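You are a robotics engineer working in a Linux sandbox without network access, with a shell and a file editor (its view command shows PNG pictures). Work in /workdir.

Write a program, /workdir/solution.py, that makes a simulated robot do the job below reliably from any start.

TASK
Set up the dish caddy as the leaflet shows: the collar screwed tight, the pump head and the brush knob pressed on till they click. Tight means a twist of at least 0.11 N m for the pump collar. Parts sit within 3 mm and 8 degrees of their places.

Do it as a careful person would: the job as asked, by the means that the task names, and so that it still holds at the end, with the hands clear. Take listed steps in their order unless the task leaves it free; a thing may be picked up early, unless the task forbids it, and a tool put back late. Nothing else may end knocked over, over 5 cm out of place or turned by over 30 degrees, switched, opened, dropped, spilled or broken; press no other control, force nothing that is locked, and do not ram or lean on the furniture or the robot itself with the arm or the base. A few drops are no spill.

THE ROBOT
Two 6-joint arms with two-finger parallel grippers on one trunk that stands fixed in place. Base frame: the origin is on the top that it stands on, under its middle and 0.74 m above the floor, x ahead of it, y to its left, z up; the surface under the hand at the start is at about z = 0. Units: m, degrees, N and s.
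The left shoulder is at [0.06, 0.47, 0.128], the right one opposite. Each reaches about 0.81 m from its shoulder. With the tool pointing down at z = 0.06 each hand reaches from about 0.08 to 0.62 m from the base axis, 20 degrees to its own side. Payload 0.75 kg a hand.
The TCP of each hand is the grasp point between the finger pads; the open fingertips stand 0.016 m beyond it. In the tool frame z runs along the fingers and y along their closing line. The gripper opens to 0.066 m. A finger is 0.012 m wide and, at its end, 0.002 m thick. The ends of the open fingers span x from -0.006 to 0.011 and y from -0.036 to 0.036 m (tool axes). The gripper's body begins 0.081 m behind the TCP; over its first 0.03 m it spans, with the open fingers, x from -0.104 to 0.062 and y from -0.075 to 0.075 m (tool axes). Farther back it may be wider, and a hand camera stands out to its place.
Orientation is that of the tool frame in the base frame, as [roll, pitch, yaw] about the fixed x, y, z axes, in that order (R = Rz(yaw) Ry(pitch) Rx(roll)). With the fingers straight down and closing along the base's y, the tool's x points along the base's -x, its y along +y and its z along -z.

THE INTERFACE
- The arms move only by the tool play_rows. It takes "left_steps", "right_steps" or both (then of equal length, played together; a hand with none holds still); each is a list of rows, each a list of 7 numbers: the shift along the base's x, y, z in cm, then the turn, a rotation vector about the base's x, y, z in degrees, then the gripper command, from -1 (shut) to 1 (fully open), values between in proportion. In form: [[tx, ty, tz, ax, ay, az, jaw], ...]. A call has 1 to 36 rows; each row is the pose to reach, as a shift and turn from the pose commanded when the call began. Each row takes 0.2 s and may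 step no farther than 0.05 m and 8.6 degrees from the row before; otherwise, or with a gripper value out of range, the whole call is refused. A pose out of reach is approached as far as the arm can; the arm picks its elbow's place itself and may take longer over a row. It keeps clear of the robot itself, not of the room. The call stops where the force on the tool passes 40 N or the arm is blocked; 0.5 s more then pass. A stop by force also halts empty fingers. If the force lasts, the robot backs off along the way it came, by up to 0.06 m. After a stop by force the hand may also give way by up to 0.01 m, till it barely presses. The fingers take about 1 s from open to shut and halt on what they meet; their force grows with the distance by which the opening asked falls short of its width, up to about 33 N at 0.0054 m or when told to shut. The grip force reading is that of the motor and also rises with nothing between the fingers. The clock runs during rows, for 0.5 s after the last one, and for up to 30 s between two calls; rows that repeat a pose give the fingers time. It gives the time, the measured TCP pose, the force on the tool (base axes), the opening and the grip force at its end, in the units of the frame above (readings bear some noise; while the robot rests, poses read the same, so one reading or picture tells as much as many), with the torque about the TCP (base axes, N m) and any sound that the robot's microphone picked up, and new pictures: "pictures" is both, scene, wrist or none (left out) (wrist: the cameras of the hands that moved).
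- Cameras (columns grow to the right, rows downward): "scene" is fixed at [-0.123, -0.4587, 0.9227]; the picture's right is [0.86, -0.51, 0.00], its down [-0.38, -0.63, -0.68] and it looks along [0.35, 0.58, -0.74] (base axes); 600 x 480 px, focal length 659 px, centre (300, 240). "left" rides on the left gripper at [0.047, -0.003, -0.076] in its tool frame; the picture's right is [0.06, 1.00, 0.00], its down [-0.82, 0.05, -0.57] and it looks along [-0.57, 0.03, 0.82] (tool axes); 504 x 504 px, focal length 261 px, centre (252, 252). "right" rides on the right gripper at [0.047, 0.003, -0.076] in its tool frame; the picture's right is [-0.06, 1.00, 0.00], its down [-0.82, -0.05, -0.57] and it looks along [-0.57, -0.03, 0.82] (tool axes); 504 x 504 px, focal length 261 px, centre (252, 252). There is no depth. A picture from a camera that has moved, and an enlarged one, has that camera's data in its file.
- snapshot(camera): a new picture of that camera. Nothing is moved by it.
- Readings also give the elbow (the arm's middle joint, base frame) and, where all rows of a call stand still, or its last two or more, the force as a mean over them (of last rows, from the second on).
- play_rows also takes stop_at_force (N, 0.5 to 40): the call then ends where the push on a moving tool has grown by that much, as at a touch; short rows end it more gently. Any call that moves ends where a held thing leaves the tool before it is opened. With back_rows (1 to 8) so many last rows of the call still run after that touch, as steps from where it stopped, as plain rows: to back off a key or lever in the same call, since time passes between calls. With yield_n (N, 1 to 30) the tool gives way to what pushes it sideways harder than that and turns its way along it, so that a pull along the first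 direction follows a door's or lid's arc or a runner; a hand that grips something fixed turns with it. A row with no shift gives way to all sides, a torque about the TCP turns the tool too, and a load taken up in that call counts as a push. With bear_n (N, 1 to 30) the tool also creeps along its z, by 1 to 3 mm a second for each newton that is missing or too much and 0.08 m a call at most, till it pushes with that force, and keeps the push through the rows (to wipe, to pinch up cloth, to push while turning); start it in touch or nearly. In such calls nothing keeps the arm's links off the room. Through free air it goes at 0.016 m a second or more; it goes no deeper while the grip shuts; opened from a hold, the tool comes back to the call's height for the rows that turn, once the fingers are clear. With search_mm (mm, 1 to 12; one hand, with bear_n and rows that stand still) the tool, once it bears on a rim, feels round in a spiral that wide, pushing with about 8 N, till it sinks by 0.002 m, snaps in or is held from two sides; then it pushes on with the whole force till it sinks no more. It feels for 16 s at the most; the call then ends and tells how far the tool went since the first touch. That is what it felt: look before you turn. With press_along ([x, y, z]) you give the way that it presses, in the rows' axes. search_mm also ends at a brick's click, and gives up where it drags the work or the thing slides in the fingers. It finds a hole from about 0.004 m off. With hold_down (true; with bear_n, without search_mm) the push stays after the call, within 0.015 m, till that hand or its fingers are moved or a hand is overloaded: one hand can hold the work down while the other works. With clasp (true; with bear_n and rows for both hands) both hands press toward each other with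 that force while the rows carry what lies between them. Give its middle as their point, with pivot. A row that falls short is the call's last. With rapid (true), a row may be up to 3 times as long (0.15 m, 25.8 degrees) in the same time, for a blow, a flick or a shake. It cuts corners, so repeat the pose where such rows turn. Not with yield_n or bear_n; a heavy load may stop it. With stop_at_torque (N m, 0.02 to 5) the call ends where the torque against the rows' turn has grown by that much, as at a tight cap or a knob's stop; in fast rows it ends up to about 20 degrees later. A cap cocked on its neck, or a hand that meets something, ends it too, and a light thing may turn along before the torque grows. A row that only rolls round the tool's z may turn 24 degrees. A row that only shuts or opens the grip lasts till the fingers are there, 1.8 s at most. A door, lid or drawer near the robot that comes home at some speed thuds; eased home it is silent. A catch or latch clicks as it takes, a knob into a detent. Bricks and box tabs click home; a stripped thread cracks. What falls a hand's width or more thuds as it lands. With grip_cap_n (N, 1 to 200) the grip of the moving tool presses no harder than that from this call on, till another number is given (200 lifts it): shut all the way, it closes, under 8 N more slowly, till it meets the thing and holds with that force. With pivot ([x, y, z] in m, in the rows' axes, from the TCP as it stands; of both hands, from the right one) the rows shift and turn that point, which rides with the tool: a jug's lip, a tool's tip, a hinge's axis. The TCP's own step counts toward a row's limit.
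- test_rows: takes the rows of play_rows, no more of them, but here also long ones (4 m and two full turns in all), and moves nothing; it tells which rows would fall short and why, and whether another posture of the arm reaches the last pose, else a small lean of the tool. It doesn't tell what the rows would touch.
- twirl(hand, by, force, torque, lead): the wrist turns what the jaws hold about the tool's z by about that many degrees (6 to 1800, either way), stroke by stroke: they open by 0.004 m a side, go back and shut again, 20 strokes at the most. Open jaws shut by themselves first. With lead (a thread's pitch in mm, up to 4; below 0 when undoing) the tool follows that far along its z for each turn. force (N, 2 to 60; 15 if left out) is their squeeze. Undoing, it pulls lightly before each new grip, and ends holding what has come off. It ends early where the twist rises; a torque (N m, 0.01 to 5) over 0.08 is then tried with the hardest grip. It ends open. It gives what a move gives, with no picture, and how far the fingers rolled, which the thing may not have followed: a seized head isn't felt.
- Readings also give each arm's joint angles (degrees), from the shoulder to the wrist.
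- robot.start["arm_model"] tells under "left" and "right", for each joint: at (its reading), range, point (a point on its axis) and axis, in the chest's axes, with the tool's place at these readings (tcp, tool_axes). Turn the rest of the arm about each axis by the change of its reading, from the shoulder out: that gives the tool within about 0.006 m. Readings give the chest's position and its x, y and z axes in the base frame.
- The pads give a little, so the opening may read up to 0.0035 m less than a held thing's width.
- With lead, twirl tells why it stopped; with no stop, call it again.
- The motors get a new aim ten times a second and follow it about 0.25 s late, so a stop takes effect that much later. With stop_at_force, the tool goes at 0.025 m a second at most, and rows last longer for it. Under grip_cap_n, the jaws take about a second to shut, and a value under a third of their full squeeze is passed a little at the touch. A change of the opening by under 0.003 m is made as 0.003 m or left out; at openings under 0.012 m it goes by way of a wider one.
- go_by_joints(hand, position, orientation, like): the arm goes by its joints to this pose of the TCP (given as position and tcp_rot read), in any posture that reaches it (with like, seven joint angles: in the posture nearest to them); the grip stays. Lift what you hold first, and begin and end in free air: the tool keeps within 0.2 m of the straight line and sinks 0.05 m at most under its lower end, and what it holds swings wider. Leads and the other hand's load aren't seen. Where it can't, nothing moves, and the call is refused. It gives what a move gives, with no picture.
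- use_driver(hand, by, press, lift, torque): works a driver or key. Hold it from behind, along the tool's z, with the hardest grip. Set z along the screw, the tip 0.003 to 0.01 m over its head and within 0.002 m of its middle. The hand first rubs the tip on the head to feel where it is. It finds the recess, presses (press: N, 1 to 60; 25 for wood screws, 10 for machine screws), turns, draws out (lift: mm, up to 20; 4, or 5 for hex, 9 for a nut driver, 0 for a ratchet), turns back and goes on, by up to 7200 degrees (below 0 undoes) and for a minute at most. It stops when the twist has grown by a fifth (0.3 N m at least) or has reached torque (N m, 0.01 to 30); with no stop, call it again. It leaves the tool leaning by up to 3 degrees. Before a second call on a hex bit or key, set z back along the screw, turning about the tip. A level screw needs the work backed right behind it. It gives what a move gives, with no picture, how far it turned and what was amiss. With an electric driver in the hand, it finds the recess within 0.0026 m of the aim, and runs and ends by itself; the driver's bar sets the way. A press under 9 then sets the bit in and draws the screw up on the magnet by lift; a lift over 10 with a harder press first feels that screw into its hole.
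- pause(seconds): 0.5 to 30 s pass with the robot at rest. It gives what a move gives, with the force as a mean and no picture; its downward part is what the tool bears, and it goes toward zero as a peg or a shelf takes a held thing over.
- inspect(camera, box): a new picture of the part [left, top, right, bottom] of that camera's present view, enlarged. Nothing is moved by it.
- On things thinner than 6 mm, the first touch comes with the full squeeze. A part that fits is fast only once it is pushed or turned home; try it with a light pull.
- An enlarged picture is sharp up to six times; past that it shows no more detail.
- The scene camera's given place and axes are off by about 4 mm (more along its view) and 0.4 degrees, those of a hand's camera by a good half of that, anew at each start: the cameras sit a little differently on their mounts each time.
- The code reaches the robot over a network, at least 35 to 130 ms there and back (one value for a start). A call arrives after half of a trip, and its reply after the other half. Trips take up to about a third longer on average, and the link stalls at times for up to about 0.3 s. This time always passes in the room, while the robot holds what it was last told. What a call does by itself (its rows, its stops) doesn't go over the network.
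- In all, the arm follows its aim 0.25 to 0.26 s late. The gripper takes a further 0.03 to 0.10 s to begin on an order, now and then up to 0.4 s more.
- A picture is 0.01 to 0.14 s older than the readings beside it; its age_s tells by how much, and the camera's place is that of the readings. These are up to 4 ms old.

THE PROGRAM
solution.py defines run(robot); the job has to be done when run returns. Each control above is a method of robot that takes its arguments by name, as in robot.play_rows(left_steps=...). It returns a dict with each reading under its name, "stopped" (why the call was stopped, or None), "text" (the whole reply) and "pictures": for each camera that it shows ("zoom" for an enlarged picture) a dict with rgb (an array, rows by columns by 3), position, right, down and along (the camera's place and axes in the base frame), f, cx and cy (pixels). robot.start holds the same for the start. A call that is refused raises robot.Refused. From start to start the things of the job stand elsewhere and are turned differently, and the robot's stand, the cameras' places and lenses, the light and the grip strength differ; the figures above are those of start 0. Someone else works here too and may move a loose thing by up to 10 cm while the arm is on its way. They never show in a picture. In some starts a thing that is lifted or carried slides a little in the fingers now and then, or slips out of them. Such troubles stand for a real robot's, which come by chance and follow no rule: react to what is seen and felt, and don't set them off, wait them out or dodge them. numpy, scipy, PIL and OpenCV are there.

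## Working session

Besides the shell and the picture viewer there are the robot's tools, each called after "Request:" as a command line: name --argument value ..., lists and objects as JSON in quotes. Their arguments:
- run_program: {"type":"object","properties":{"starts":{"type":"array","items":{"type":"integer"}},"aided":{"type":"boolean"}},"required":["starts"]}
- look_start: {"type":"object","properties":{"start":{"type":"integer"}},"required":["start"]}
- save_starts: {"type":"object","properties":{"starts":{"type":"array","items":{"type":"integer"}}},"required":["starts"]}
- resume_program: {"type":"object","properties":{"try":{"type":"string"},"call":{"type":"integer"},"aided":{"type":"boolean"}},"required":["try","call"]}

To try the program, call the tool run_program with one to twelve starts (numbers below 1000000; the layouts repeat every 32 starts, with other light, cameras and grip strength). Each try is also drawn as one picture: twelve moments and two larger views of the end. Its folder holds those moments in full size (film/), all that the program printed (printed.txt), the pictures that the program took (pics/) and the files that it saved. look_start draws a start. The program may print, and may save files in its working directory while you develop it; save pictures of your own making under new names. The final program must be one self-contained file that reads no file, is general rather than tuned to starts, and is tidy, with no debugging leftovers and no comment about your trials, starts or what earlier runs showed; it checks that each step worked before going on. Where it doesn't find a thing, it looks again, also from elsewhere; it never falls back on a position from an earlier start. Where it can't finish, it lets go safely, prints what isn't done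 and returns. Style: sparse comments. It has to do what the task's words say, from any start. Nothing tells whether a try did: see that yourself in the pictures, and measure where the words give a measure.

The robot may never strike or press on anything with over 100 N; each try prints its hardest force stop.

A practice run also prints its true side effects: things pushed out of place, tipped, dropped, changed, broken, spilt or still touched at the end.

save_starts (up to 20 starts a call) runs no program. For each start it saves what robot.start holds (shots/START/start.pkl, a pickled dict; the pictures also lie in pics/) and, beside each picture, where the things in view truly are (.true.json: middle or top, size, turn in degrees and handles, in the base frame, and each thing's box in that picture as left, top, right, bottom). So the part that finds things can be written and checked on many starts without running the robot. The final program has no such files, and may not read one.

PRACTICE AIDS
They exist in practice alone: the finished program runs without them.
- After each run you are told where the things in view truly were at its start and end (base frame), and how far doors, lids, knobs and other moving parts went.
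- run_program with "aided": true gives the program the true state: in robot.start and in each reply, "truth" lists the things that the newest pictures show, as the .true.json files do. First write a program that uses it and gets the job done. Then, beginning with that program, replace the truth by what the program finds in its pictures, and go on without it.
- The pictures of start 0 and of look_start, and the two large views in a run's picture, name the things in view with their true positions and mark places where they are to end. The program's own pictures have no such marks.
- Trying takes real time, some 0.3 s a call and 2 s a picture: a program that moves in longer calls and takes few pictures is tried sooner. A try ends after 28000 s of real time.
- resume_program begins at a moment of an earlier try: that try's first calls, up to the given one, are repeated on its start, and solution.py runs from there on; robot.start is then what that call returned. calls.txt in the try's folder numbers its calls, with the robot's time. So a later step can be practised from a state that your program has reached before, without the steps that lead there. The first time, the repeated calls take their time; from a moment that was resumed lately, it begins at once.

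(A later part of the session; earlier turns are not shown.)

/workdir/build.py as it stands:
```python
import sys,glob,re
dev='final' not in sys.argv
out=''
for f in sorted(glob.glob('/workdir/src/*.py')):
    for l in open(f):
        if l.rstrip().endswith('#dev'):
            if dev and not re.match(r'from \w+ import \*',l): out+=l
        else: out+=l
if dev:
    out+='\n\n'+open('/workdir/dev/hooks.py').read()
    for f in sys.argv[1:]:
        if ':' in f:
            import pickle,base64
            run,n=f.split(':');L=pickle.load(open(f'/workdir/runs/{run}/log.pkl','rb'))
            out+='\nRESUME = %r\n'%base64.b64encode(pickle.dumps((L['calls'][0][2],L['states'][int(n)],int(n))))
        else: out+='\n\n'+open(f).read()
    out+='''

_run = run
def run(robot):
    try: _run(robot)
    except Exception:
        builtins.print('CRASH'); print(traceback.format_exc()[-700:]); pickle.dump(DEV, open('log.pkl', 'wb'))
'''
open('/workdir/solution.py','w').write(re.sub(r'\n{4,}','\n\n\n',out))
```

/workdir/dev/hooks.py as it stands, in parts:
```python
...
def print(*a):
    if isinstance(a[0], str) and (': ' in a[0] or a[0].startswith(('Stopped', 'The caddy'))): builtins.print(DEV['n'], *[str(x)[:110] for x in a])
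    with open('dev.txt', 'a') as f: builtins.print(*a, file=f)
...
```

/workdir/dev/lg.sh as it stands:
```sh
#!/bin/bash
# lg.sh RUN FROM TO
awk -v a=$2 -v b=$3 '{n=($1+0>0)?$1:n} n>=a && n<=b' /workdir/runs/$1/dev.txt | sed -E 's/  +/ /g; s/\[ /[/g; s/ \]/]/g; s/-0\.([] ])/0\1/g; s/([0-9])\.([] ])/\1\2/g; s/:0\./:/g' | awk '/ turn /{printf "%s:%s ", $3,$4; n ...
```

Request:
run_program --starts '[172,175,176,177,178,179,180,181,182,183,184,185]'

```text
start 172: the program ran to its end; ended at 1063 s after 633 calls; force stops 0; side effects: none; picture: runs/031_start172/film.png
truly, at the start (base frame, m): stoneware caddy middle [0.339, 0.142, 0.017], turned 8.0 degrees; amber soap bottle middle [0.374, 0.302, 0.052], turned 114.0 degrees; soap pump middle [0.235, 0.376, 0.068], turned -100.0 degrees; drip cup middle [0.38, 0.411, 0.013], turned 60.0 degrees; pot brush middle [0.138, 0.194, 0.023], turned -112.0 degrees; sponge basket middle [0.316, 0.021, 0.023], turned 177.0 degrees; dry orange sponge middle [0.365, -0.078, 0.036], turned 108.0 degrees; pump collar middle [0.289, 0.251, 0.008], turned 105.0 degrees; pump head middle [0.139, 0.327, 0.009], turned -95.0 degrees; brush knob middle [0.172, -0.052, 0.014], turned 145.0 degrees; bean hopper middle [0.215, -0.165, 0.017], turned -90.0 degrees; knurled grind nut middle [0.3, -0.17, 0.005], turned -90.0 degrees; burr shaft middle [0.365, -0.18, 0.052], turned -90.0 degrees; wooden pump holder middle [0.235, 0.376, 0.023], turned -100.0 degrees; dish caddy leaflet middle [0.564, 0.16, 0.133], turned -90.0 degrees; mill case middle [0.315, -0.29, 0.037], turned -90.0 degrees
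truly, at the end (base frame, m): stoneware caddy middle [0.34, 0.141, 0.017], turned 8.0 degrees; amber soap bottle middle [0.277, 0.132, 0.058], turned 98.0 degrees; soap pump middle [0.277, 0.132, 0.079], turned -127.0 degrees; drip cup middle [0.344, 0.141, 0.033], turned 12.0 degrees; pot brush middle [0.344, 0.141, 0.046], turned -33.0 degrees; sponge basket middle [0.408, 0.15, 0.029], turned -172.0 degrees; dry orange sponge middle [0.408, 0.151, 0.045], turned -172.0 degrees; pump collar middle [0.277, 0.132, 0.106], turned 0.0 degrees; pump head middle [0.279, 0.119, 0.138], turned 8.0 degrees; brush knob middle [0.344, 0.141, 0.073], turned -21.0 degrees; burr ring middle [0.355, -0.415, 0.012], turned -90.0 degrees; shaft bridge middle [0.275, -0.42, 0.008], turned -90.0 degrees; wooden pump holder middle [0.236, 0.375, 0.023], turned -100.0 degrees; mill case middle [0.315, -0.29, 0.037], turned -90.0 degrees; coarse strainer middle [0.25, 0.67, 0.019], turned -90.0 degrees; grounds drawer middle [0.195, -0.292, 0.018], turned 0.0 degrees
knob: it doesn't go in
knob: it doesn't go in
The caddy is set up.

start 175: the program ran to its end; ended at 715 s after 377 calls; force stops 0; side effects: none; picture: runs/031_start175/film.png
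truly, at the start (base frame, m): stoneware caddy middle [0.294, 0.225, 0.017], turned -88.0 degrees; amber soap bottle middle [0.341, 0.378, 0.052], turned -142.0 degrees; soap pump middle [0.262, 0.401, 0.068], turned -93.0 degrees; drip cup middle [0.04, 0.112, 0.013], turned 101.0 degrees; pot brush middle [0.27, 0.002, 0.023], turned 141.0 degrees; sponge basket middle [0.411, 0.14, 0.023], turned -85.0 degrees; dry orange sponge middle [0.177, 0.149, 0.036], turned 75.0 degrees; pump collar middle [0.15, 0.373, 0.008], turned -6.0 degrees; pump head middle [0.25, 0.078, 0.009], turned 27.0 degrees; brush knob middle [0.396, -0.021, 0.014], turned -43.0 degrees; burr ring middle [0.355, -0.365, 0.012], turned -90.0 degrees; shaft bridge middle [0.275, -0.37, 0.008], turned -90.0 degrees; mill case middle [0.315, -0.24, 0.037], turned -90.0 degrees; coffee mill leaflet middle [0.564, -0.24, 0.133], turned -90.0 degrees; wooden pump holder middle [0.262, 0.401, 0.023], turned -93.0 degrees; grounds drawer middle [0.195, -0.242, 0.018], turned 0.0 degrees
truly, at the end (base frame, m): stoneware caddy middle [0.294, 0.225, 0.017], turned -88.0 degrees; amber soap bottle middle [0.293, 0.288, 0.058], turned -178.0 degrees; soap pump middle [0.292, 0.288, 0.079], turned -115.0 degrees; drip cup middle [0.294, 0.22, 0.033], turned 31.0 degrees; pot brush middle [0.294, 0.22, 0.046], turned 33.0 degrees; sponge basket middle [0.297, 0.156, 0.029], turned 92.0 degrees; dry orange sponge middle [0.297, 0.157, 0.045], turned 92.0 degrees; pump collar middle [0.293, 0.288, 0.106], turned 2.0 degrees; pump head middle [0.28, 0.287, 0.138], turned -88.0 degrees; brush knob middle [0.294, 0.22, 0.073], turned -174.0 degrees; wooden pump holder middle [0.264, 0.401, 0.023],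 turned -93.0 degrees; burr ring middle [0.355, -0.365, 0.012], turned -90.0 degrees; shaft bridge middle [0.275, -0.37, 0.008], turned -90.0 degrees; mill crank middle [0.205, -0.377, 0.019], turned -90.0 degrees; mill case middle [0.315, -0.24, 0.037], turned -90.0 degrees; coarse strainer middle [0.25, 0.72, 0.019], turned -90.0 degrees
The caddy is set up.

start 176: the program ran to its end; ended at 668 s after 362 calls; force stops 0; side effects: none; picture: runs/031_start176/film.png
truly, at the start (base frame, m): stoneware caddy middle [0.299, 0.169, 0.017], turned -85.0 degrees; amber soap bottle middle [0.406, 0.184, 0.052], turned -30.0 degrees; soap pump middle [0.258, 0.371, 0.068], turned -126.0 degrees; drip cup middle [0.111, 0.139, 0.013], turned -120.0 degrees; pot brush middle [0.095, 0.277, 0.023], turned 113.0 degrees; sponge basket middle [0.278, 0.03, 0.023], turned -88.0 degrees; dry orange sponge middle [0.337, -0.041, 0.036], turned -89.0 degrees; pump collar middle [0.403, 0.388, 0.008], turned -11.0 degrees; pump head middle [0.406, 0.317, 0.009], turned 119.0 degrees; brush knob middle [0.136, -0.026, 0.014], turned -66.0 degrees; burr ring middle [0.355, -0.415, 0.012], turned -90.0 degrees; wooden pump holder middle [0.258, 0.371, 0.023], turned -126.0 degrees; mill case middle [0.315, -0.29, 0.037], turned -90.0 degrees; coffee mill leaflet middle [0.564, -0.29, 0.133], turned -90.0 degrees; grounds drawer middle [0.195, -0.292, 0.018], turned 0.0 degrees; burr shaft middle [0.365, -0.18, 0.052], turned -90.0 degrees
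truly, at the end (base frame, m): stoneware caddy middle [0.299, 0.169, 0.017], turned -85.0 degrees; amber soap bottle middle [0.294, 0.232, 0.058], turned 5.0 degrees; soap pump middle [0.294, 0.233, 0.079], turned -135.0 degrees; drip cup middle [0.3, 0.164, 0.033], turned -101.0 degrees; pot brush middle [0.3, 0.164, 0.046], turned 154.0 degrees; sponge basket middle [0.305, 0.101, 0.029], turned -85.0 degrees; dry orange sponge middle [0.306, 0.1, 0.045], turned -85.0 degrees; pump collar middle [0.294, 0.232, 0.106], turned -3.0 degrees; pump head middle [0.282, 0.231, 0.138], turned -85.0 degrees; brush knob middle [0.3, 0.164, 0.073], turned -170.0 degrees; burr ring middle [0.355, -0.415, 0.012], turned -90.0 degrees; shaft bridge middle [0.275, -0.42, 0.008], turned -90.0 degrees; wooden pump holder middle [0.257, 0.372, 0.023], turned -126.0 degrees; mill case middle [0.315, -0.29, 0.037], turned -90.0 degrees; coarse strainer middle [0.25, 0.67, 0.019], turned -90.0 degrees; coffee mill leaflet middle [0.564, -0.29, 0.133], turned -90.0 degrees
The caddy is set up.

start 177: the program ran to its end; ended at 811 s after 422 calls; force stops 0; side effects: none; picture: runs/031_start177/film.png
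truly, at the start (base frame, m): stoneware caddy middle [0.364, 0.206, 0.017], turned -89.0 degrees; amber soap bottle middle [0.456, 0.217, 0.052], turned -93.0 degrees; soap pump middle [0.437, 0.387, 0.068], turned -81.0 degrees; drip cup middle [0.202, -0.012, 0.013], turned -18.0 degrees; pot brush middle [0.236, 0.267, 0.023], turned -87.0 degrees; sponge basket middle [0.416, -0.035, 0.023], turned -61.0 degrees; dry orange sponge middle [0.369, -0.111, 0.036], turned -107.0 degrees; pump collar middle [0.38, 0.035, 0.008], turned 170.0 degrees; pump head middle [0.234, 0.174, 0.009], turned -129.0 degrees; brush knob middle [0.158, 0.161, 0.014], turned -117.0 degrees; bean hopper middle [0.265, -0.165, 0.017], turned -90.0 degrees; knurled grind nut middle [0.35, -0.17, 0.005], turned -90.0 degrees; burr shaft middle [0.415, -0.18, 0.052], turned -90.0 degrees; mill case middle [0.365, -0.29, 0.037], turned -90.0 degrees; grounds drawer middle [0.245, -0.292, 0.018], turned 0.0 degrees; wooden pump holder middle [0.437, 0.387, 0.023], turned -81.0 degrees
truly, at the end (base frame, m): stoneware caddy middle [0.364, 0.205, 0.017], turned -90.0 degrees; amber soap bottle middle [0.364, 0.269, 0.058], turned 0.0 degrees; drip cup middle [0.365, 0.201, 0.033], turned -141.0 degrees; pot brush middle [0.365, 0.2, 0.046], turned -15.0 degrees; sponge basket middle [0.365, 0.137, 0.029], turned 90.0 degrees; dry orange sponge middle [0.365, 0.137, 0.045], turned 90.0 degrees; pump collar middle [0.364, 0.269, 0.106], turned 172.0 degrees; pump head middle [0.352, 0.269, 0.138], turned -89.0 degrees; brush knob middle [0.365, 0.2, 0.073], turned -104.0 degrees; mill crank middle [0.255, -0.427, 0.019], turned -90.0 degrees; shaft bridge middle [0.325, -0.42, 0.008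], turned -90.0 degrees; burr ring middle [0.405, -0.415, 0.012], turned -90.0 degrees; wooden pump holder middle [0.436, 0.386, 0.023], turned -81.0 degrees; mill case middle [0.365, -0.29, 0.037], turned -90.0 degrees; grounds drawer middle [0.245, -0.292, 0.018], turned 0.0 degrees; coarse strainer middle [0.3, 0.67, 0.019], turned -90.0 degrees
The caddy is set up.

start 178: the program ran to its end; ended at 686 s after 380 calls; force stops 0; side effects: none; picture: runs/031_start178/film.png
truly, at the start (base frame, m): stoneware caddy middle [0.404, 0.138, 0.017], turned -111.0 degrees; amber soap bottle middle [0.346, 0.434, 0.052], turned -36.0 degrees; soap pump middle [0.335, 0.331, 0.068], turned -115.0 degrees; drip cup middle [0.256, 0.451, 0.013], turned 108.0 degrees; pot brush middle [0.299, -0.016, 0.023], turned 117.0 degrees; sponge basket middle [0.148, 0.028, 0.023], turned 176.0 degrees; dry orange sponge middle [0.427, -0.015, 0.036], turned 73.0 degrees; pump collar middle [0.106, 0.223, 0.008], turned -112.0 degrees; pump head middle [0.234, 0.17, 0.009], turned -65.0 degrees; brush knob middle [0.274, 0.101, 0.014], turned -30.0 degrees; bean hopper middle [0.265, -0.115, 0.017], turned -90.0 degrees; knurled grind nut middle [0.35, -0.12, 0.005], turned -90.0 degrees; burr shaft middle [0.415, -0.13, 0.052], turned -90.0 degrees; mill case middle [0.365, -0.24, 0.037], turned -90.0 degrees; wooden pump holder middle [0.335, 0.331, 0.023], turned -115.0 degrees; grounds drawer middle [0.245, -0.242, 0.018], turned 0.0 degrees
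truly, at the end (base frame, m): stoneware caddy middle [0.405, 0.137, 0.017], turned -112.0 degrees; amber soap bottle middle [0.429, 0.196, 0.058], turned -112.0 degrees; drip cup middle [0.404, 0.133, 0.033], turned 32.0 degrees; pot brush middle [0.404, 0.134, 0.046], turned -61.0 degrees; sponge basket middle [0.38, 0.073, 0.029], turned -112.0 degrees; dry orange sponge middle [0.38, 0.075, 0.045], turned 68.0 degrees; pump collar middle [0.429, 0.196, 0.106], turned -81.0 degrees; pump head middle [0.417, 0.201, 0.138], turned -111.0 degrees; brush knob middle [0.404, 0.134, 0.073], turned 104.0 degrees; mill crank middle [0.255, -0.377, 0.019], turned -90.0 degrees; shaft bridge middle [0.325, -0.37, 0.008], turned -90.0 degrees; burr ring middle [0.405, -0.365, 0.012], turned -90.0 degrees; wooden pump holder middle [0.335, 0.33, 0.023], turned -115.0 degrees; mill case middle [0.365, -0.24, 0.037], turned -90.0 degrees; grounds drawer middle [0.245, -0.242, 0.018], turned 0.0 degrees; coffee mill leaflet middle [0.614, -0.24, 0.133], turned -90.0 degrees
The caddy is set up.

start 179: the program ran to its end; ended at 661 s after 366 calls; force stops 0; side effects: none; picture: runs/031_start179/film.png
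truly, at the start (base frame, m): stoneware caddy middle [0.363, 0.219, 0.017], turned -80.0 degrees; amber soap bottle middle [0.236, 0.298, 0.052], turned 135.0 degrees; soap pump middle [0.2, 0.379, 0.068], turned -128.0 degrees; drip cup middle [0.14, 0.053, 0.013], turned 36.0 degrees; pot brush middle [0.254, 0.05, 0.023], turned 51.0 degrees; sponge basket middle [0.357, 0.054, 0.023], turned -66.0 degrees; dry orange sponge middle [0.472, 0.152, 0.036], turned 160.0 degrees; pump collar middle [0.394, 0.433, 0.008], turned 122.0 degrees; pump head middle [0.271, 0.411, 0.009], turned 161.0 degrees; brush knob middle [0.432, 0.051, 0.014], turned -2.0 degrees; burr ring middle [0.405, -0.365, 0.012], turned -90.0 degrees; shaft bridge middle [0.325, -0.37, 0.008], turned -90.0 degrees; mill case middle [0.365, -0.24, 0.037], turned -90.0 degrees; wooden pump holder middle [0.2, 0.379, 0.023], turned -128.0 degrees; coffee mill leaflet middle [0.614, -0.24, 0.133], turned -90.0 degrees; grounds drawer middle [0.245, -0.242, 0.018], turned 0.0 degrees
truly, at the end (base frame, m): stoneware caddy middle [0.364, 0.218, 0.017], turned -80.0 degrees; amber soap bottle middle [0.354, 0.281, 0.058], turned 100.0 degrees; soap pump middle [0.354, 0.281, 0.079], turned -135.0 degrees; drip cup middle [0.365, 0.214, 0.033], turned 24.0 degrees; pot brush middle [0.365, 0.214, 0.046], turned 50.0 degrees; sponge basket middle [0.376, 0.151, 0.029], turned -80.0 degrees; dry orange sponge middle [0.376, 0.15, 0.045], turned 100.0 degrees; pump collar middle [0.354, 0.281, 0.106], turned 78.0 degrees; pump head middle [0.342, 0.279, 0.138], turned -80.0 degrees; brush knob middle [0.365, 0.214, 0.073], turned 146.0 degrees; mill crank middle [0.255, -0.377, 0.019], turned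 -90.0 degrees; shaft bridge middle [0.325, -0.37, 0.008], turned -90.0 degrees; burr ring middle [0.405, -0.365, 0.012], turned -90.0 degrees; wooden pump holder middle [0.201, 0.378, 0.023], turned -128.0 degrees; mill case middle [0.365, -0.24, 0.037], turned -90.0 degrees; grounds drawer middle [0.245, -0.242, 0.018], turned 0.0 degrees
The caddy is set up.

start 180: the program ran to its end; ended at 654 s after 342 calls; force stops 0; side effects: none; picture: runs/031_start180/film.png
truly, at the start (base frame, m): stoneware caddy middle [0.305, 0.16, 0.017], turned -90.0 degrees; amber soap bottle middle [0.206, 0.277, 0.052], turned -92.0 degrees; soap pump middle [0.354, 0.379, 0.068], turned -79.0 degrees; drip cup middle [0.323, 0.471, 0.013], turned 88.0 degrees; pot brush middle [0.353, -0.012, 0.023], turned 23.0 degrees; sponge basket middle [0.097, 0.021, 0.023], turned 10.0 degrees; dry orange sponge middle [0.229, -0.015, 0.036], turned -19.0 degrees; pump collar middle [0.172, 0.377, 0.008], turned -96.0 degrees; pump head middle [0.416, 0.13, 0.009], turned -137.0 degrees; brush knob middle [0.166, 0.189, 0.014], turned 42.0 degrees; wooden pump holder middle [0.354, 0.379, 0.023], turned -79.0 degrees; bean hopper middle [0.215, -0.165, 0.017], turned -90.0 degrees; knurled grind nut middle [0.3, -0.17, 0.005], turned -90.0 degrees; burr shaft middle [0.365, -0.18, 0.052], turned -90.0 degrees; mill case middle [0.315, -0.29, 0.037], turned -90.0 degrees; dish caddy leaflet middle [0.564, 0.16, 0.133], turned -90.0 degrees
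truly, at the end (base frame, m): stoneware caddy middle [0.306, 0.159, 0.017], turned -90.0 degrees; amber soap bottle middle [0.306, 0.223, 0.058], turned -90.0 degrees; soap pump middle [0.307, 0.223, 0.079], turned -112.0 degrees; drip cup middle [0.306, 0.154, 0.033], turned 19.0 degrees; pot brush middle [0.305, 0.154, 0.046], turned -90.0 degrees; sponge basket middle [0.097, 0.021, 0.023], turned 10.0 degrees; dry orange sponge middle [0.229, -0.015, 0.036], turned -19.0 degrees; pump collar middle [0.306, 0.223, 0.106], turned -164.0 degrees; pump head middle [0.294, 0.223, 0.138], turned -90.0 degrees; brush knob middle [0.305, 0.154, 0.073], turned 92.0 degrees; wooden pump holder middle [0.354, 0.379, 0.023], turned -79.0 degrees; burr ring middle [0.355, -0.415, 0.012], turned -90.0 degrees; shaft bridge middle [0.275, -0.42, 0.008], turned -90.0 degrees; mill crank middle [0.205, -0.427, 0.019], turned -90.0 degrees; mill case middle [0.315, -0.29, 0.037], turned -90.0 degrees; coarse strainer middle [0.25, 0.67, 0.019], turned -90.0 degrees
basket: there is no way to grip it
basket: there is no way to grip it
basket: there is no way to grip it
basket: there is no way to grip it
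basket: there is no way to grip it
basket: there is no way to grip it
basket: there is no way to grip it
Stopped: the basket could not be fitted
Not done: basket, sponge

start 181: the program ran to its end; ended at 770 s after 440 calls; force stops 0; side effects: none; picture: runs/031_start181/film.png
truly, at the start (base frame, m): stoneware caddy middle [0.347, 0.145, 0.017], turned 151.0 degrees; amber soap bottle middle [0.409, 0.332, 0.052], turned -14.0 degrees; soap pump middle [0.204, 0.324, 0.068], turned -82.0 degrees; drip cup middle [0.268, 0.003, 0.013], turned -2.0 degrees; pot brush middle [0.159, -0.081, 0.023], turned -18.0 degrees; sponge basket middle [0.142, 0.224, 0.023], turned -179.0 degrees; dry orange sponge middle [0.38, 0.001, 0.036], turned 88.0 degrees; pump collar middle [0.288, 0.276, 0.008], turned 106.0 degrees; pump head middle [0.327, 0.347, 0.009], turned -89.0 degrees; brush knob middle [0.193, 0.134, 0.014], turned 145.0 degrees; burr ring middle [0.355, -0.415, 0.012], turned -90.0 degrees; shaft bridge middle [0.275, -0.42, 0.008], turned -90.0 degrees; mill case middle [0.315, -0.29, 0.037], turned -90.0 degrees; mill crank middle [0.205, -0.427, 0.019], turned -90.0 degrees; coffee mill leaflet middle [0.564, -0.29, 0.133], turned -90.0 degrees; grounds drawer middle [0.195, -0.292, 0.018], turned 0.0 degrees
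truly, at the end (base frame, m): stoneware caddy middle [0.348, 0.144, 0.017], turned 151.0 degrees; amber soap bottle middle [0.404, 0.112, 0.058], turned -29.0 degrees; drip cup middle [0.345, 0.145, 0.033], turned 173.0 degrees; pot brush middle [0.346, 0.144, 0.046], turned 72.0 degrees; sponge basket middle [0.288, 0.177, 0.029], turned 151.0 degrees; dry orange sponge middle [0.289, 0.177, 0.045], turned -29.0 degrees; pump collar middle [0.404, 0.112, 0.106], turned 99.0 degrees; pump head middle [0.411, 0.123, 0.139], turned 152.0 degrees; brush knob middle [0.346, 0.144, 0.073], turned 166.0 degrees; burr ring middle [0.355, -0.415, 0.012], turned -90.0 degrees; shaft bridge middle [0.275, -0.42, 0.008], turned -90.0 degrees; mill crank middle [0.205, -0.427, 0.019], turned -90.0 degrees; mill case middle [0.315, -0.29, 0.037], turned -90.0 degrees; wooden pump holder middle [0.205, 0.324, 0.023], turned -82.0 degrees; coarse strainer middle [0.25, 0.67, 0.019], turned -90.0 degrees; coffee mill leaflet middle [0.564, -0.29, 0.133], turned -90.0 degrees
The caddy is set up.

start 182: the program ran to its end; ended at 689 s after 384 calls; force stops 0; side effects: none; picture: runs/031_start182/film.png
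truly, at the start (base frame, m): stoneware caddy middle [0.377, 0.15, 0.017], turned -94.0 degrees; amber soap bottle middle [0.253, 0.228, 0.052], turned 20.0 degrees; soap pump middle [0.276, 0.309, 0.068], turned -126.0 degrees; drip cup middle [0.186, 0.077, 0.013], turned 117.0 degrees; pot brush middle [0.128, 0.211, 0.023], turned -142.0 degrees; sponge basket middle [0.275, 0.059, 0.023], turned 171.0 degrees; dry orange sponge middle [0.185, -0.029, 0.036], turned 65.0 degrees; pump collar middle [0.208, 0.363, 0.008], turned 77.0 degrees; pump head middle [0.393, 0.321, 0.009], turned -87.0 degrees; brush knob middle [0.331, -0.06, 0.014], turned -129.0 degrees; burr ring middle [0.355, -0.415, 0.012], turned -90.0 degrees; shaft bridge middle [0.275, -0.42, 0.008], turned -90.0 degrees; mill case middle [0.315, -0.29, 0.037], turned -90.0 degrees; mill crank middle [0.205, -0.427, 0.019], turned -90.0 degrees; coffee mill leaflet middle [0.564, -0.29, 0.133], turned -90.0 degrees; grounds drawer middle [0.195, -0.292, 0.018], turned 0.0 degrees
truly, at the end (base frame, m): stoneware caddy middle [0.378, 0.149, 0.017], turned -95.0 degrees; amber soap bottle middle [0.384, 0.212, 0.058], turned -5.0 degrees; soap pump middle [0.384, 0.213, 0.079], turned -130.0 degrees; drip cup middle [0.378, 0.145, 0.033], turned 135.0 degrees; pot brush middle [0.378, 0.146, 0.046], turned -105.0 degrees; sponge basket middle [0.373, 0.081, 0.029], turned -94.0 degrees; dry orange sponge middle [0.371, 0.08, 0.045], turned 85.0 degrees; pump collar middle [0.384, 0.212, 0.106], turned 41.0 degrees; pump head middle [0.371, 0.214, 0.138], turned -95.0 degrees; brush knob middle [0.378, 0.146, 0.073], turned 7.0 degrees; burr ring middle [0.355, -0.415, 0.012], turned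 -90.0 degrees; shaft bridge middle [0.275, -0.42, 0.008], turned -90.0 degrees; mill crank middle [0.205, -0.427, 0.019], turned -90.0 degrees; mill case middle [0.315, -0.29, 0.037], turned -90.0 degrees; wooden pump holder middle [0.277, 0.309, 0.023], turned -126.0 degrees; coarse strainer middle [0.25, 0.67, 0.019], turned -90.0 degrees
The caddy is set up.

start 183: the program ran to its end; ended at 656 s after 367 calls; force stops 0; side effects: none; picture: runs/031_start183/film.png
truly, at the start (base frame, m): stoneware caddy middle [0.361, 0.218, 0.017], turned -88.0 degrees; amber soap bottle middle [0.259, 0.298, 0.052], turned -166.0 degrees; soap pump middle [0.402, 0.399, 0.068], turned -97.0 degrees; drip cup middle [0.261, 0.209, 0.013], turned -100.0 degrees; pot brush middle [0.212, 0.442, 0.023], turned 158.0 degrees; sponge basket middle [0.179, -0.028, 0.023], turned 124.0 degrees; dry orange sponge middle [0.428, -0.063, 0.036], turned 55.0 degrees; pump collar middle [0.473, 0.328, 0.008], turned 51.0 degrees; pump head middle [0.193, 0.111, 0.009], turned -161.0 degrees; brush knob middle [0.351, 0.049, 0.014], turned 33.0 degrees; burr ring middle [0.405, -0.365, 0.012], turned -90.0 degrees; shaft bridge middle [0.325, -0.37, 0.008], turned -90.0 degrees; mill crank middle [0.255, -0.377, 0.019], turned -90.0 degrees; mill case middle [0.365, -0.24, 0.037], turned -90.0 degrees; coffee mill leaflet middle [0.614, -0.24, 0.133], turned -90.0 degrees; grounds drawer middle [0.245, -0.242, 0.018], turned 0.0 degrees
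truly, at the end (base frame, m): stoneware caddy middle [0.362, 0.218, 0.017], turned -88.0 degrees; amber soap bottle middle [0.36, 0.281, 0.058], turned -88.0 degrees; soap pump middle [0.361, 0.281, 0.079], turned -115.0 degrees; drip cup middle [0.362, 0.213, 0.033], turned -62.0 degrees; pot brush middle [0.361, 0.214, 0.046], turned 127.0 degrees; sponge basket middle [0.365, 0.149, 0.029], turned -88.0 degrees; dry orange sponge middle [0.364, 0.149, 0.045], turned 92.0 degrees; pump collar middle [0.36, 0.281, 0.106], turned -35.0 degrees; pump head middle [0.348, 0.281, 0.138], turned -88.0 degrees; brush knob middle [0.361, 0.214, 0.073], turned 159.0 degrees; wooden pump holder middle [0.402, 0.399, 0.023], turned -97.0 degrees; mill crank middle [0.255, -0.377, 0.019], turned -90.0 degrees; shaft bridge middle [0.325, -0.37, 0.008], turned -90.0 degrees; burr ring middle [0.405, -0.365, 0.012], turned -90.0 degrees; mill case middle [0.365, -0.24, 0.037], turned -90.0 degrees; grounds drawer middle [0.245, -0.242, 0.018], turned 0.0 degrees
The caddy is set up.

start 184: the program ran to its end; ended at 677 s after 377 calls; force stops 0; side effects: none; picture: runs/031_start184/film.png
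truly, at the start (base frame, m): stoneware caddy middle [0.324, 0.164, 0.017], turned 33.0 degrees; amber soap bottle middle [0.399, 0.335, 0.052], turned -164.0 degrees; soap pump middle [0.327, 0.403, 0.068], turned -86.0 degrees; drip cup middle [0.23, 0.45, 0.013], turned 59.0 degrees; pot brush middle [0.229, 0.001, 0.023], turned 104.0 degrees; sponge basket middle [0.088, 0.283, 0.023], turned -122.0 degrees; dry orange sponge middle [0.303, -0.039, 0.036], turned -169.0 degrees; pump collar middle [0.315, 0.318, 0.008], turned -155.0 degrees; pump head middle [0.211, 0.293, 0.009], turned 62.0 degrees; brush knob middle [0.115, 0.04, 0.014], turned 18.0 degrees; burr ring middle [0.355, -0.415, 0.012], turned -90.0 degrees; mill case middle [0.315, -0.29, 0.037], turned -90.0 degrees; coffee mill leaflet middle [0.564, -0.29, 0.133], turned -90.0 degrees; grounds drawer middle [0.195, -0.292, 0.018], turned 0.0 degrees; wooden pump holder middle [0.327, 0.403, 0.023], turned -86.0 degrees; burr shaft middle [0.365, -0.18, 0.052], turned -90.0 degrees
truly, at the end (base frame, m): stoneware caddy middle [0.324, 0.163, 0.017], turned 33.0 degrees; amber soap bottle middle [0.27, 0.127, 0.058], turned -147.0 degrees; drip cup middle [0.328, 0.165, 0.033], turned 74.0 degrees; pot brush middle [0.327, 0.165, 0.046], turned 77.0 degrees; sponge basket middle [0.381, 0.2, 0.029], turned -146.0 degrees; dry orange sponge middle [0.381, 0.2, 0.045], turned -147.0 degrees; pump collar middle [0.27, 0.127, 0.106], turned 163.0 degrees; pump head middle [0.277, 0.117, 0.138], turned 33.0 degrees; brush knob middle [0.327, 0.165, 0.073], turned 41.0 degrees; wooden pump holder middle [0.328, 0.403, 0.023], turned -86.0 degrees; burr ring middle [0.355, -0.415, 0.012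], turned -90.0 degrees; shaft bridge middle [0.275, -0.42, 0.008], turned -90.0 degrees; mill case middle [0.315, -0.29, 0.037], turned -90.0 degrees; coarse strainer middle [0.25, 0.67, 0.019], turned -90.0 degrees; coffee mill leaflet middle [0.564, -0.29, 0.133], turned -90.0 degrees; grounds drawer middle [0.195, -0.292, 0.018], turned 0.0 degrees
The caddy is set up.

start 185: the program ran to its end; ended at 767 s after 410 calls; force stops 0; side effects: none; picture: runs/031_start185/film.png
truly, at the start (base frame, m): stoneware caddy middle [0.357, 0.128, 0.017], turned -58.0 degrees; amber soap bottle middle [0.372, 0.309, 0.052], turned 97.0 degrees; soap pump middle [0.307, 0.399, 0.068], turned -90.0 degrees; drip cup middle [0.058, 0.142, 0.013], turned -142.0 degrees; pot brush middle [0.213, 0.114, 0.023], turned 103.0 degrees; sponge basket middle [0.182, -0.052, 0.023], turned -50.0 degrees; dry orange sponge middle [0.403, -0.047, 0.036], turned 95.0 degrees; pump collar middle [0.148, 0.31, 0.008], turned -159.0 degrees; pump head middle [0.205, 0.248, 0.009], turned -78.0 degrees; brush knob middle [0.317, -0.062, 0.014], turned 12.0 degrees; burr ring middle [0.355, -0.415, 0.012], turned -90.0 degrees; mill case middle [0.315, -0.29, 0.037], turned -90.0 degrees; coffee mill leaflet middle [0.564, -0.29, 0.133], turned -90.0 degrees; wooden pump holder middle [0.307, 0.399, 0.023], turned -90.0 degrees; burr shaft middle [0.365, -0.18, 0.052], turned -90.0 degrees; knurled grind nut middle [0.3, -0.17, 0.005], turned -90.0 degrees
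truly, at the end (base frame, m): stoneware caddy middle [0.357, 0.128, 0.017], turned -58.0 degrees; amber soap bottle middle [0.324, 0.182, 0.058], turned 122.0 degrees; soap pump middle [0.324, 0.182, 0.079], turned -122.0 degrees; drip cup middle [0.36, 0.124, 0.033], turned -117.0 degrees; pot brush middle [0.359, 0.125, 0.046], turned 177.0 degrees; sponge basket middle [0.394, 0.07, 0.029], turned 122.0 degrees; dry orange sponge middle [0.394, 0.071, 0.045], turned 122.0 degrees; pump collar middle [0.324, 0.182, 0.106], turned -166.0 degrees; pump head middle [0.314, 0.175, 0.139], turned -58.0 degrees; brush knob middle [0.359, 0.125, 0.073], turned 168.0 degrees; wooden pump holder middle [0.308, 0.399, 0.023], turned -90.0 degrees; burr ring middle [0.355, -0.415, 0.012], turned -90.0 degrees; shaft bridge middle [0.275, -0.42, 0.008], turned -90.0 degrees; mill case middle [0.315, -0.29, 0.037], turned -90.0 degrees; coarse strainer middle [0.25, 0.67, 0.019], turned -90.0 degrees; coffee mill leaflet middle [0.564, -0.29, 0.133], turned -90.0 degrees
The caddy is set up.
```

```bash
cd /workdir; python3 build.py && python3 -c "import solution; print('ok')"; cat dev/study.py; grep -h "plan basket\|relay" runs/025_start148/dev.txt
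```

```text
ok
import sys,pickle,time;sys.path.insert(0,'../src')
import h_job;from h_job import *
from lay import things,NAME
h_job.dev_note=lambda *a:None
for s in map(int,sys.argv[1:]) if len(sys.argv)>1 else range(32):
    st=pickle.load(open(f'../shots/{s}/start.pkl','rb'));job=Job(type('R',(),dict(start=st)));d=things(s)
    for n,t in d.items():
        if n in NAME:
            job.things[NAME[n]]=Thing(NAME[n],pose((*t['centre'][:2],0),yaw=t['yaw']*DEG))
    miss=[n for n in PARTS if n not in job.things]
    if 'holder' in job.things: job.things['pump']=Thing('pump',IN_HOLDER,job.things['holder'])
    foot=max(.467,max(t.world()[0,3] for t in job.things.values())+.05)
    job.leaflets=[leaflet_fixture(foot,.2),leaflet_fixture(foot,-.24)]
    o=f'{s} ';t0=time.time()
    for step in STEPS:
        if step.name not in job.things: job.things[step.name]=Thing(step.name,step.seat,job.things[step.base]);o+=f'({step.name}) ';continue
        seat=job.seat(step);p=job.plan(job.left,step,seat);o+=f'{step.name[:3]} {p.cost:.1f}/{p.info[3]:.0f}'
        if p.cost>EASY and step.name!='pump':
            c,arm,sp=min(job.relays(step),key=lambda r:r[0],default=(np.inf,None,None))
            if c<p.cost or not np.isfinite(c): o+=f'[{c:.1f}{arm and arm.side[0].upper()}]'
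        o+=' ';t=job.things[step.name];t.parent=seat.parent;t.T=t.home=seat.T
    print(o,round(time.time()-t0),flush=True)
309 relay? 5.7 4.2 left [140.  80.]
309 plan basket [  5.1 270.  270.    6. ]
329 plan basket [  0.6 270.   90.    0. ]
```

Request:
run_program --starts '[180,172]' --aided true

```text
start 180: the program ran to its end; ended at 720 s after 378 calls; force stops 0; side effects: none; picture: runs/032_start180/film.png
truly, at the start (base frame, m): stoneware caddy middle [0.305, 0.16, 0.017], turned -90.0 degrees; amber soap bottle middle [0.206, 0.277, 0.052], turned -92.0 degrees; soap pump middle [0.354, 0.379, 0.068], turned -79.0 degrees; drip cup middle [0.323, 0.471, 0.013], turned 88.0 degrees; pot brush middle [0.353, -0.012, 0.023], turned 23.0 degrees; sponge basket middle [0.097, 0.021, 0.023], turned 10.0 degrees; dry orange sponge middle [0.229, -0.015, 0.036], turned -19.0 degrees; pump collar middle [0.172, 0.377, 0.008], turned -96.0 degrees; pump head middle [0.416, 0.13, 0.009], turned -137.0 degrees; brush knob middle [0.166, 0.189, 0.014], turned 42.0 degrees; wooden pump holder middle [0.354, 0.379, 0.023], turned -79.0 degrees; bean hopper middle [0.215, -0.165, 0.017], turned -90.0 degrees; knurled grind nut middle [0.3, -0.17, 0.005], turned -90.0 degrees; burr shaft middle [0.365, -0.18, 0.052], turned -90.0 degrees; mill case middle [0.315, -0.29, 0.037], turned -90.0 degrees; dish caddy leaflet middle [0.564, 0.16, 0.133], turned -90.0 degrees
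truly, at the end (base frame, m): stoneware caddy middle [0.305, 0.159, 0.017], turned -90.0 degrees; amber soap bottle middle [0.306, 0.223, 0.058], turned -90.0 degrees; soap pump middle [0.306, 0.223, 0.079], turned -117.0 degrees; drip cup middle [0.304, 0.156, 0.033], turned 22.0 degrees; pot brush middle [0.304, 0.156, 0.046], turned -142.0 degrees; sponge basket middle [0.097, 0.021, 0.023], turned 10.0 degrees; dry orange sponge middle [0.229, -0.015, 0.036], turned -19.0 degrees; pump collar middle [0.306, 0.223, 0.106], turned -170.0 degrees; pump head middle [0.294, 0.223, 0.138], turned -90.0 degrees; brush knob middle [0.304, 0.156, 0.073], turned 75.0 degrees; wooden pump holder middle [0.354, 0.379, 0.023], turned -79.0 degrees; burr ring middle [0.355, -0.415, 0.012], turned -90.0 degrees; shaft bridge middle [0.275, -0.42, 0.008], turned -90.0 degrees; mill crank middle [0.205, -0.427, 0.019], turned -90.0 degrees; mill case middle [0.315, -0.29, 0.037], turned -90.0 degrees; coarse strainer middle [0.25, 0.67, 0.019], turned -90.0 degrees
370 basket: there is no way to grip it
371 basket: there is no way to grip it
372 basket: there is no way to grip it
373 basket: there is no way to grip it
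374 basket: there is no way to grip it
375 basket: there is no way to grip it
376 basket: there is no way to grip it
377 Stopped: the basket could not be fitted
378 Not done: basket, sponge

start 172: the program ran to its end; ended at 819 s after 454 calls; force stops 0; side effects: none; picture: runs/032_start172/film.png
truly, at the start (base frame, m): stoneware caddy middle [0.339, 0.142, 0.017], turned 8.0 degrees; amber soap bottle middle [0.374, 0.302, 0.052], turned 114.0 degrees; soap pump middle [0.235, 0.376, 0.068], turned -100.0 degrees; drip cup middle [0.38, 0.411, 0.013], turned 60.0 degrees; pot brush middle [0.138, 0.194, 0.023], turned -112.0 degrees; sponge basket middle [0.316, 0.021, 0.023], turned 177.0 degrees; dry orange sponge middle [0.365, -0.078, 0.036], turned 108.0 degrees; pump collar middle [0.289, 0.251, 0.008], turned 105.0 degrees; pump head middle [0.139, 0.327, 0.009], turned -95.0 degrees; brush knob middle [0.172, -0.052, 0.014], turned 145.0 degrees; bean hopper middle [0.215, -0.165, 0.017], turned -90.0 degrees; knurled grind nut middle [0.3, -0.17, 0.005], turned -90.0 degrees; burr shaft middle [0.365, -0.18, 0.052], turned -90.0 degrees; wooden pump holder middle [0.235, 0.376, 0.023], turned -100.0 degrees; dish caddy leaflet middle [0.564, 0.16, 0.133], turned -90.0 degrees; mill case middle [0.315, -0.29, 0.037], turned -90.0 degrees
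truly, at the end (base frame, m): stoneware caddy middle [0.34, 0.141, 0.017], turned 8.0 degrees; amber soap bottle middle [0.277, 0.132, 0.058], turned 98.0 degrees; soap pump middle [0.277, 0.132, 0.079], turned -114.0 degrees; drip cup middle [0.344, 0.141, 0.033], turned 13.0 degrees; pot brush middle [0.344, 0.14, 0.046], turned -33.0 degrees; sponge basket middle [0.407, 0.15, 0.029], turned -172.0 degrees; dry orange sponge middle [0.407, 0.15, 0.045], turned -172.0 degrees; pump collar middle [0.277, 0.132, 0.106], turned 0.0 degrees; pump head middle [0.279, 0.12, 0.138], turned 9.0 degrees; brush knob middle [0.344, 0.14, 0.073], turned 98.0 degrees; burr ring middle [0.355, -0.415, 0.012], turned -90.0 degrees; shaft bridge middle [0.275, -0.42, 0.008], turned -90.0 degrees; wooden pump holder middle [0.236, 0.375, 0.023], turned -100.0 degrees; mill case middle [0.315, -0.29, 0.037], turned -90.0 degrees; coarse strainer middle [0.25, 0.67, 0.019], turned -90.0 degrees; grounds drawer middle [0.195, -0.292, 0.018], turned 0.0 degrees
454 The caddy is set up.
```

```bash
cd /workdir/dev; sh lg.sh 032_start180 300 378 170 | tail -60; grep -n "found\|leaflets\|^caddy" ../runs/032_start180/dev.txt; grep -h "found\|leaflets\|^caddy" ../runs/025_start148/dev.txt
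```

```text
328 look knob:55 [0 0 0 0 0 0] 
328 in hand [0.1 0.9 -0.1 0.3 -0.2 0.3]
331 look caddy:75 brush:56 head:46 cup:53 knob:54 collar:69 bottle:64 [-0.2 0.3 1.4 -0.1 -0.1 0] held err [-0.3 -2 -0.4] tilt 1.3/1
331 slide 57 87 [-0.5 0.1 -0.7 0 -3.1 0.1]
334 look caddy:65 brush:75 cup:73 knob:76 collar:71 bottle:65 [-0.3 0.1 1.7 0 -0.1 0] held err [0.1 -1.1 -0.2] tilt 1.4/3
334 offer 13.0 [-0.4 2.1 -0.7]
338 look caddy:81 brush:85 cup:86 knob:78 collar:75 bottle:84 [-0.3 0 1.7 0 0 0] held err [0.5 -0.5 -0.1] tilt 0.5/1
338 offer 13.0 [0.6 -0.4 0.4]
339 down 8.0 [-0.1 0.8 -1.3] [2.6 -3.7 3.5]
340 down 5.0 [0 0.7 1.5] [-5.4 6.9 1.7]
341 down 0.0 [0.3 0.3 0.7] [1.9 -1.7 5]
342 down -3.0 [0.7 -0.3 3.7] [-8.5 10.8 3.7]
343 look caddy:80 brush:88 cup:85 knob:79 collar:51 bottle:75 [-0.4 0 1.7 -0.1 0 0] held err [0.6 -0.1 0.2] tilt 1.3/1
343 slide 72 90 [-0.2 0 -0.2 0 -1.1 0.1]
343 rests at 0.7 0.7
344 press 4.0 [0.5 -0.8 0.8] [-6.7 7.5 4.4]
345 press 6.0 [0.6 -0.8 0.6] [-4.4 5.7 9.3]
346 SOUND heard snap
346 press 8.0 [0.2 -0.7 -0.7] [2.2 -3.6 15.2]
351 look caddy:82 brush:73 cup:85 knob:81 collar:60 bottle:75 [-0.4 0 1.7 0 0 0] held err [-0.3 -0.7 -0.1] tilt 0.7/2
351 offer 0.5 [-0.5 -0.3 -0.1]
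353 opened 66.1 aside 0.3
355 look caddy:90 brush:59 head:47 cup:84 knob:38 collar:63 bottle:73 [-0.4 0.1 1.9 -0.1 0 0] 
355 sits? knob 64 65 7 [0.3 -0.2 0.1 0.1 0.2 0]
355 misfit knob 59
355 plan knob [0.6 270 270 -12]
357 look caddy:90 brush:75 head:49 cup:85 knob:61 collar:77 bottle:65 [-0.4 0 1.6 -0.1 0 0] 
362 gripped 32.9 26.4
363 look caddy:80 brush:85 cup:86 knob:75 collar:37 bottle:83 [-0.4 -0.1 1.6 -0.1 0.2 0] held err [0.1 -0.1 0.9] tilt 0.5/0
363 in hand [0 -0.4 -0.6 -0.1 -0.4 0.7]
366 look caddy:81 brush:82 cup:86 knob:77 collar:36 bottle:81 [-0.4 0 1.6 -0.1 0.1 0] held err [0.2 -0.3 1] tilt 0.4/0
366 offer 0.5 [-0.1 -0.1 0.9]
368 opened 66.1 aside 0.1
370 look caddy:89 brush:67 head:45 cup:81 knob:72 collar:75 bottle:68 [-0.2 0.2 1.6 -0.2 0 0] 
370 sits? knob 72 79 4 [0.1 0 0.1 0.1 0.1 -0.1]
370 misfit knob 27
370 relay? inf inf
370 plan basket [inf 90 90 -36]
basket: there is no way to grip it
371 relay? inf inf
371 plan basket [inf 90 90 -36]
basket: there is no way to grip it
372 relay? inf inf
372 plan basket [inf 90 90 -36]
basket: there is no way to grip it
373 relay? inf inf
373 plan basket [inf 90 90 -36]
basket: there is no way to grip it
374 relay? inf inf
374 plan basket [inf 90 90 -36]
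basket: there is no way to grip it
375 relay? inf inf
375 plan basket [inf 90 90 -36]
basket: there is no way to grip it
376 relay? inf inf
376 plan basket [inf 90 90 -36]
basket: there is no way to grip it
Stopped: the basket could not be fitted
Not done: basket, sponge
cpu 64 calls 378 time 720.4
2:23 found brush 73 [334.  -11.7]
3:23 found head 73 [406.1 121.4]
4:23 found cup 66 [310.1 457.8]
5:23 found knob 66 [150.3 192.3]
6:23 found sponge 65 [209.7 -14.3]
7:23 found holder 65 [338.1 380.8]
8:23 found basket 63 [78.7 24.6]
9:23 found collar 59 [157.3 376.8]
10:23 found bottle 45 [193.2 263.5]
12:leaflets [array([550.5, 146. ]), array([ 544.5, -140. ])]
13:caddy[-15.6  -4.3] brush[-19.4  -4.9] head[ -8.2 -15.6] cup[ -6.8 -17.1] knob[-15.1  -1.5] sponge[-19.5  -3.5] holder[-11.   -5.9] pump[-11.   -5.9] basket[-18.6   0.2] collar[-10.9  -2.2] bottle[-11.1 -16.8]
17:25 found bottle 51 [193.6 275.5]
30:44 found caddy 73 [288.  155.1]
189:250 found cup 33 [318.3 462.1]
205:257 found cup 74 [316.3 459.4]
209:259 found cup 77 [314.5 461.9]
23 found holder 77 [352.8 379.7]
23 found sponge 74 [228.1 -16.3]
23 found head 74 [423.  121.9]
23 found cup 71 [321.6 471.3]
23 found knob 69 [165.1 189. ]
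23 found brush 68 [352.5 -12.2]
23 found collar 61 [171.1 376.9]
23 found bottle 52 [204.4 275.5]
23 found basket 50 [97.1 22. ]
leaflets [array([564.5, 158. ]), array([ 562.5, -292. ])]
caddy[-1.1 -1.1] holder[-0.5 -1.8] pump[-0.5 -1.8] sponge[-1.8 -2.3] head[  7.  -10.3] cup[ 0.5 -0.9] knob[-1.2 -1. ] brush[-1.8 -1.4] collar[-0.2 -0.8] bottle[-0.2 -1.5] basket[-1.2 -0.2]
```

```bash
cd /workdir/dev; awk '/plan knob/{f=1} /plan basket/{f=0} f' ../runs/032_start172/dev.txt | cut -c1-190 | head -80
```

```text
275 plan knob [  1.8 285.  150.   18. ]
277 look knob:0.83 basket:0.93 [ 0.2  0.2  0.9 -0.1 -0.   0. ] 
282 gripped 32.6 28.2
283 look knob:0.86 [-0. -0. -0.  0.  0.  0.] 
283 in hand [ 0.1 -0.1  0.4  0.2 -0.1 -0.1]
287 look caddy:0.63 knob:0.92 cup:0.81 brush:0.82 head:0.52 bottle:0.73 basket:0.37 [-0.2 -0.1  0.2 -0.1  0.   0.1] held err [ 0.6 -0.1 -0.1] tilt 0.8/1
287 slide 92 102 [-0.  0. -0.  0.  0.  0.]
291 look caddy:0.60 knob:0.88 cup:0.80 brush:0.88 head:0.41 bottle:0.55 basket:0.54 [-0.1 -0.   0.3 -0.2  0.2  0.1] held err [ 0.8 -0.8 -0.1] tilt 0.2/0
291 offer 13.0 [-0.3 -0.1 -0.6]
292 down 8.0 [ 0.7 -0.4  0.5] [ 1.2 -0.9  4.7]
293 down 5.0 [ 1.2 -0.7  2.8] [ 4.4 -3.8 10. ]
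294 down 2.0 [ 1.1 -1.9  5.5] [ 7.4 -4.5 15.7]
295 look caddy:0.64 knob:0.81 cup:0.77 brush:0.76 head:0.68 bottle:0.62 basket:0.60 [ 0.1 -0.   0.2 -0.3  0.2  0.1] held err [-0.  -0.3 -0.1] tilt 0.4/0
295 slide 83 93 [-0.  0. -0.  0.  0.  0.]
295 rests at 7.5 7.5
298 look caddy:0.70 knob:0.85 cup:0.77 brush:0.78 head:0.52 bottle:0.54 basket:0.44 [ 0.1 -0.2  0.  -0.3  0.2  0.1] held err [ 0.3 -0.1  0.1] tilt 0.8/1
298 offer 13.0 [-0.2  0.4  1.6]
299 down 8.0 [-0.  -0.7  0.8] [-4.   2.4  2. ]
300 down 5.0 [ 0.6 -1.4  3. ] [ 5.7 -4.4 11.4]
301 down 2.0 [ 0.8 -1.9  5.5] [ 3.9 -1.9 17. ]
302 look caddy:0.72 knob:0.72 cup:0.69 brush:0.65 head:0.69 bottle:0.68 basket:0.55 [ 0.   0.1 -0.1 -0.4  0.1  0.1] held err [ 0.3 -0.2  0. ] tilt 2.2/2
302 slide 79 89 [-0.  0. -0.  0.  0.  0.]
302 rests at 7.6 7.5
307 look caddy:0.73 knob:0.71 cup:0.73 brush:0.67 head:0.46 bottle:0.66 basket:0.51 [ 0.   0.   0.2 -0.2  0.1  0.1] held err [-0.  -0.6 -0.3] tilt 2.0/2
307 offer 13.0 [-0.2 -0.3 -0.8]
308 down 8.0 [ 1.  -0.1  1.8] [ 4.2 -4.5  2.7]
309 down 5.0 [ 1.2 -0.4  2.7] [ 3.3 -3.6  9.1]
310 down 2.0 [ 1.5 -0.7  5.5] [ 1.6 -1.7 12.2]
311 look caddy:0.70 knob:0.74 cup:0.65 brush:0.65 head:0.46 bottle:0.71 basket:0.58 [ 0.1  0.   0.1 -0.3  0.1  0.1] held err [ 0.8 -0.1 -0. ] tilt 1.2/1
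311 slide 82 92 [-0.  0. -0.  0.  0.  0.]
311 rests at 7.5 7.5
317 look caddy:0.72 knob:0.74 cup:0.73 brush:0.67 head:0.61 bottle:0.57 basket:0.50 [ 0.  -0.  -0.1 -0.3  0.1  0.1] held err [ 0.6  0.2 -0.1] tilt 1.9/2
317 offer 13.0 [ 0.2 -1.   0.4]
319 look caddy:0.73 knob:0.75 cup:0.70 brush:0.67 head:0.61 bottle:0.63 basket:0.48 [ 0.  -0.   0.  -0.3  0.1  0.1] held err [ 0.6 -0.5 -0.3] tilt 1.8/2
319 offer 13.0 [ 0.3  0.4 -0.8]
320 down 8.0 [-0.5 -1.5  0.2] [0.3 1.7 8.1]
321 down 5.0 [-0.4 -1.7  3. ] [-1.7  3.   9.3]
322 down 2.0 [-0.9 -2.4  4.3] [ 1.3  0.3 13.3]
323 look caddy:0.73 knob:0.28 cup:0.73 brush:0.61 head:0.56 bottle:0.80 basket:0.55 [-0.   0.   0.  -0.3  0.1  0.1] held err [ 0.   0.2 -0.3] tilt 0.9/7
323 slide 34 83 [ 0.5 -0.  -1.2  0.4  8.  -0.7]
323 rests at 6.3 7.2
326 look caddy:0.70 knob:0.83 cup:0.66 brush:0.67 head:0.40 bottle:0.67 basket:0.44 [ 0.1  0.1  0.2 -0.2  0.1  0.1] held err [1.  0.4 0.4] tilt 2.2/2
326 offer 13.0 [ 0.1  0.3 -0.1]
327 down 8.0 [ 1.2 -0.9  0.9] [ 3.3 -2.2  2.6]
328 down 5.0 [ 1.2 -1.4  3.5] [ 5.6 -2.1 11.8]
329 down 2.0 [ 1.  -1.8  6.3] [ 7.2 -1.4 17.6]
330 look caddy:0.70 knob:0.82 cup:0.61 brush:0.64 head:0.48 bottle:0.67 basket:0.47 [-0.1  0.1 -0.  -0.2  0.1  0.1] held err [0.4 0.6 0. ] tilt 1.3/1
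330 slide 83 93 [-0.  0. -0. -0.  0.  0.]
330 rests at 8.4 8.6
334 look caddy:0.71 knob:0.85 cup:0.69 brush:0.66 head:0.46 bottle:0.55 basket:0.46 [-0.2  0.1 -0.1 -0.2  0.1  0.1] held err [0.9 0.9 0. ] tilt 2.1/2
334 offer 13.0 [ 0.6 -0.5 -0.5]
335 down 8.0 [-0.9  1.   0.3] [11.1 -9.  -0.6]
336 down 5.0 [-1.8  0.5  2.4] [ 3.5 -2.7  7.9]
337 down 2.0 [-1.1  0.8  2. ] [ 2.1 -1.3  4.8]
338 down -1.0 [-0.8  0.4  2.2] [-0.8  1.1  4.8]
339 look caddy:0.67 knob:0.83 cup:0.64 brush:0.68 head:0.50 bottle:0.60 basket:0.47 [ 0.1 -0.1 -0.1 -0.2  0.1  0.1] held err [0.7 1.3 0.6] tilt 1.0/1
339 slide 83 93 [-0.  0. -0.  0. -0.  0.]
339 rests at 1.2 0.9
340 press 4.0 [1.  0.3 0. ] [ 6.7  0.2 14.5]
341 press 6.0 [1.  0.3 0. ] [ 4.   2.  15.4]
342 press 8.0 [ 1.1  0.4 -0.1] [ 2.4  3.1 16.8]
343 press 10.0 [ 1.2  0.4 -0.2] [ 6.8  1.  18.4]
344 SOUND heard snap
344 press 12.0 [ 1.2  0.6 -1.1] [-0.8  5.6 17.3]
349 look caddy:0.68 knob:0.79 cup:0.69 brush:0.82 head:0.51 bottle:0.60 basket:0.48 [-0.  -0.  -0.1 -0.2  0.1  0.1] held err [0.7 1.1 0. ] tilt 0.5/1
349 offer 0.5 [ 0.4  0.2 -0.1]
351 opened 65.6 aside -0.1
353 look caddy:0.77 collar:0.77 knob:0.79 cup:0.67 brush:0.85 pump:0.61 head:0.55 bottle:0.69 basket:0.74 [ 0.2 -0.1 -0.3 -0.2 -0.2  0.1] 
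353 sits? knob 81 33 4 [-0.2  0.8 -0.   0.  -0.1 -0. ]
353 misfit knob 26
```

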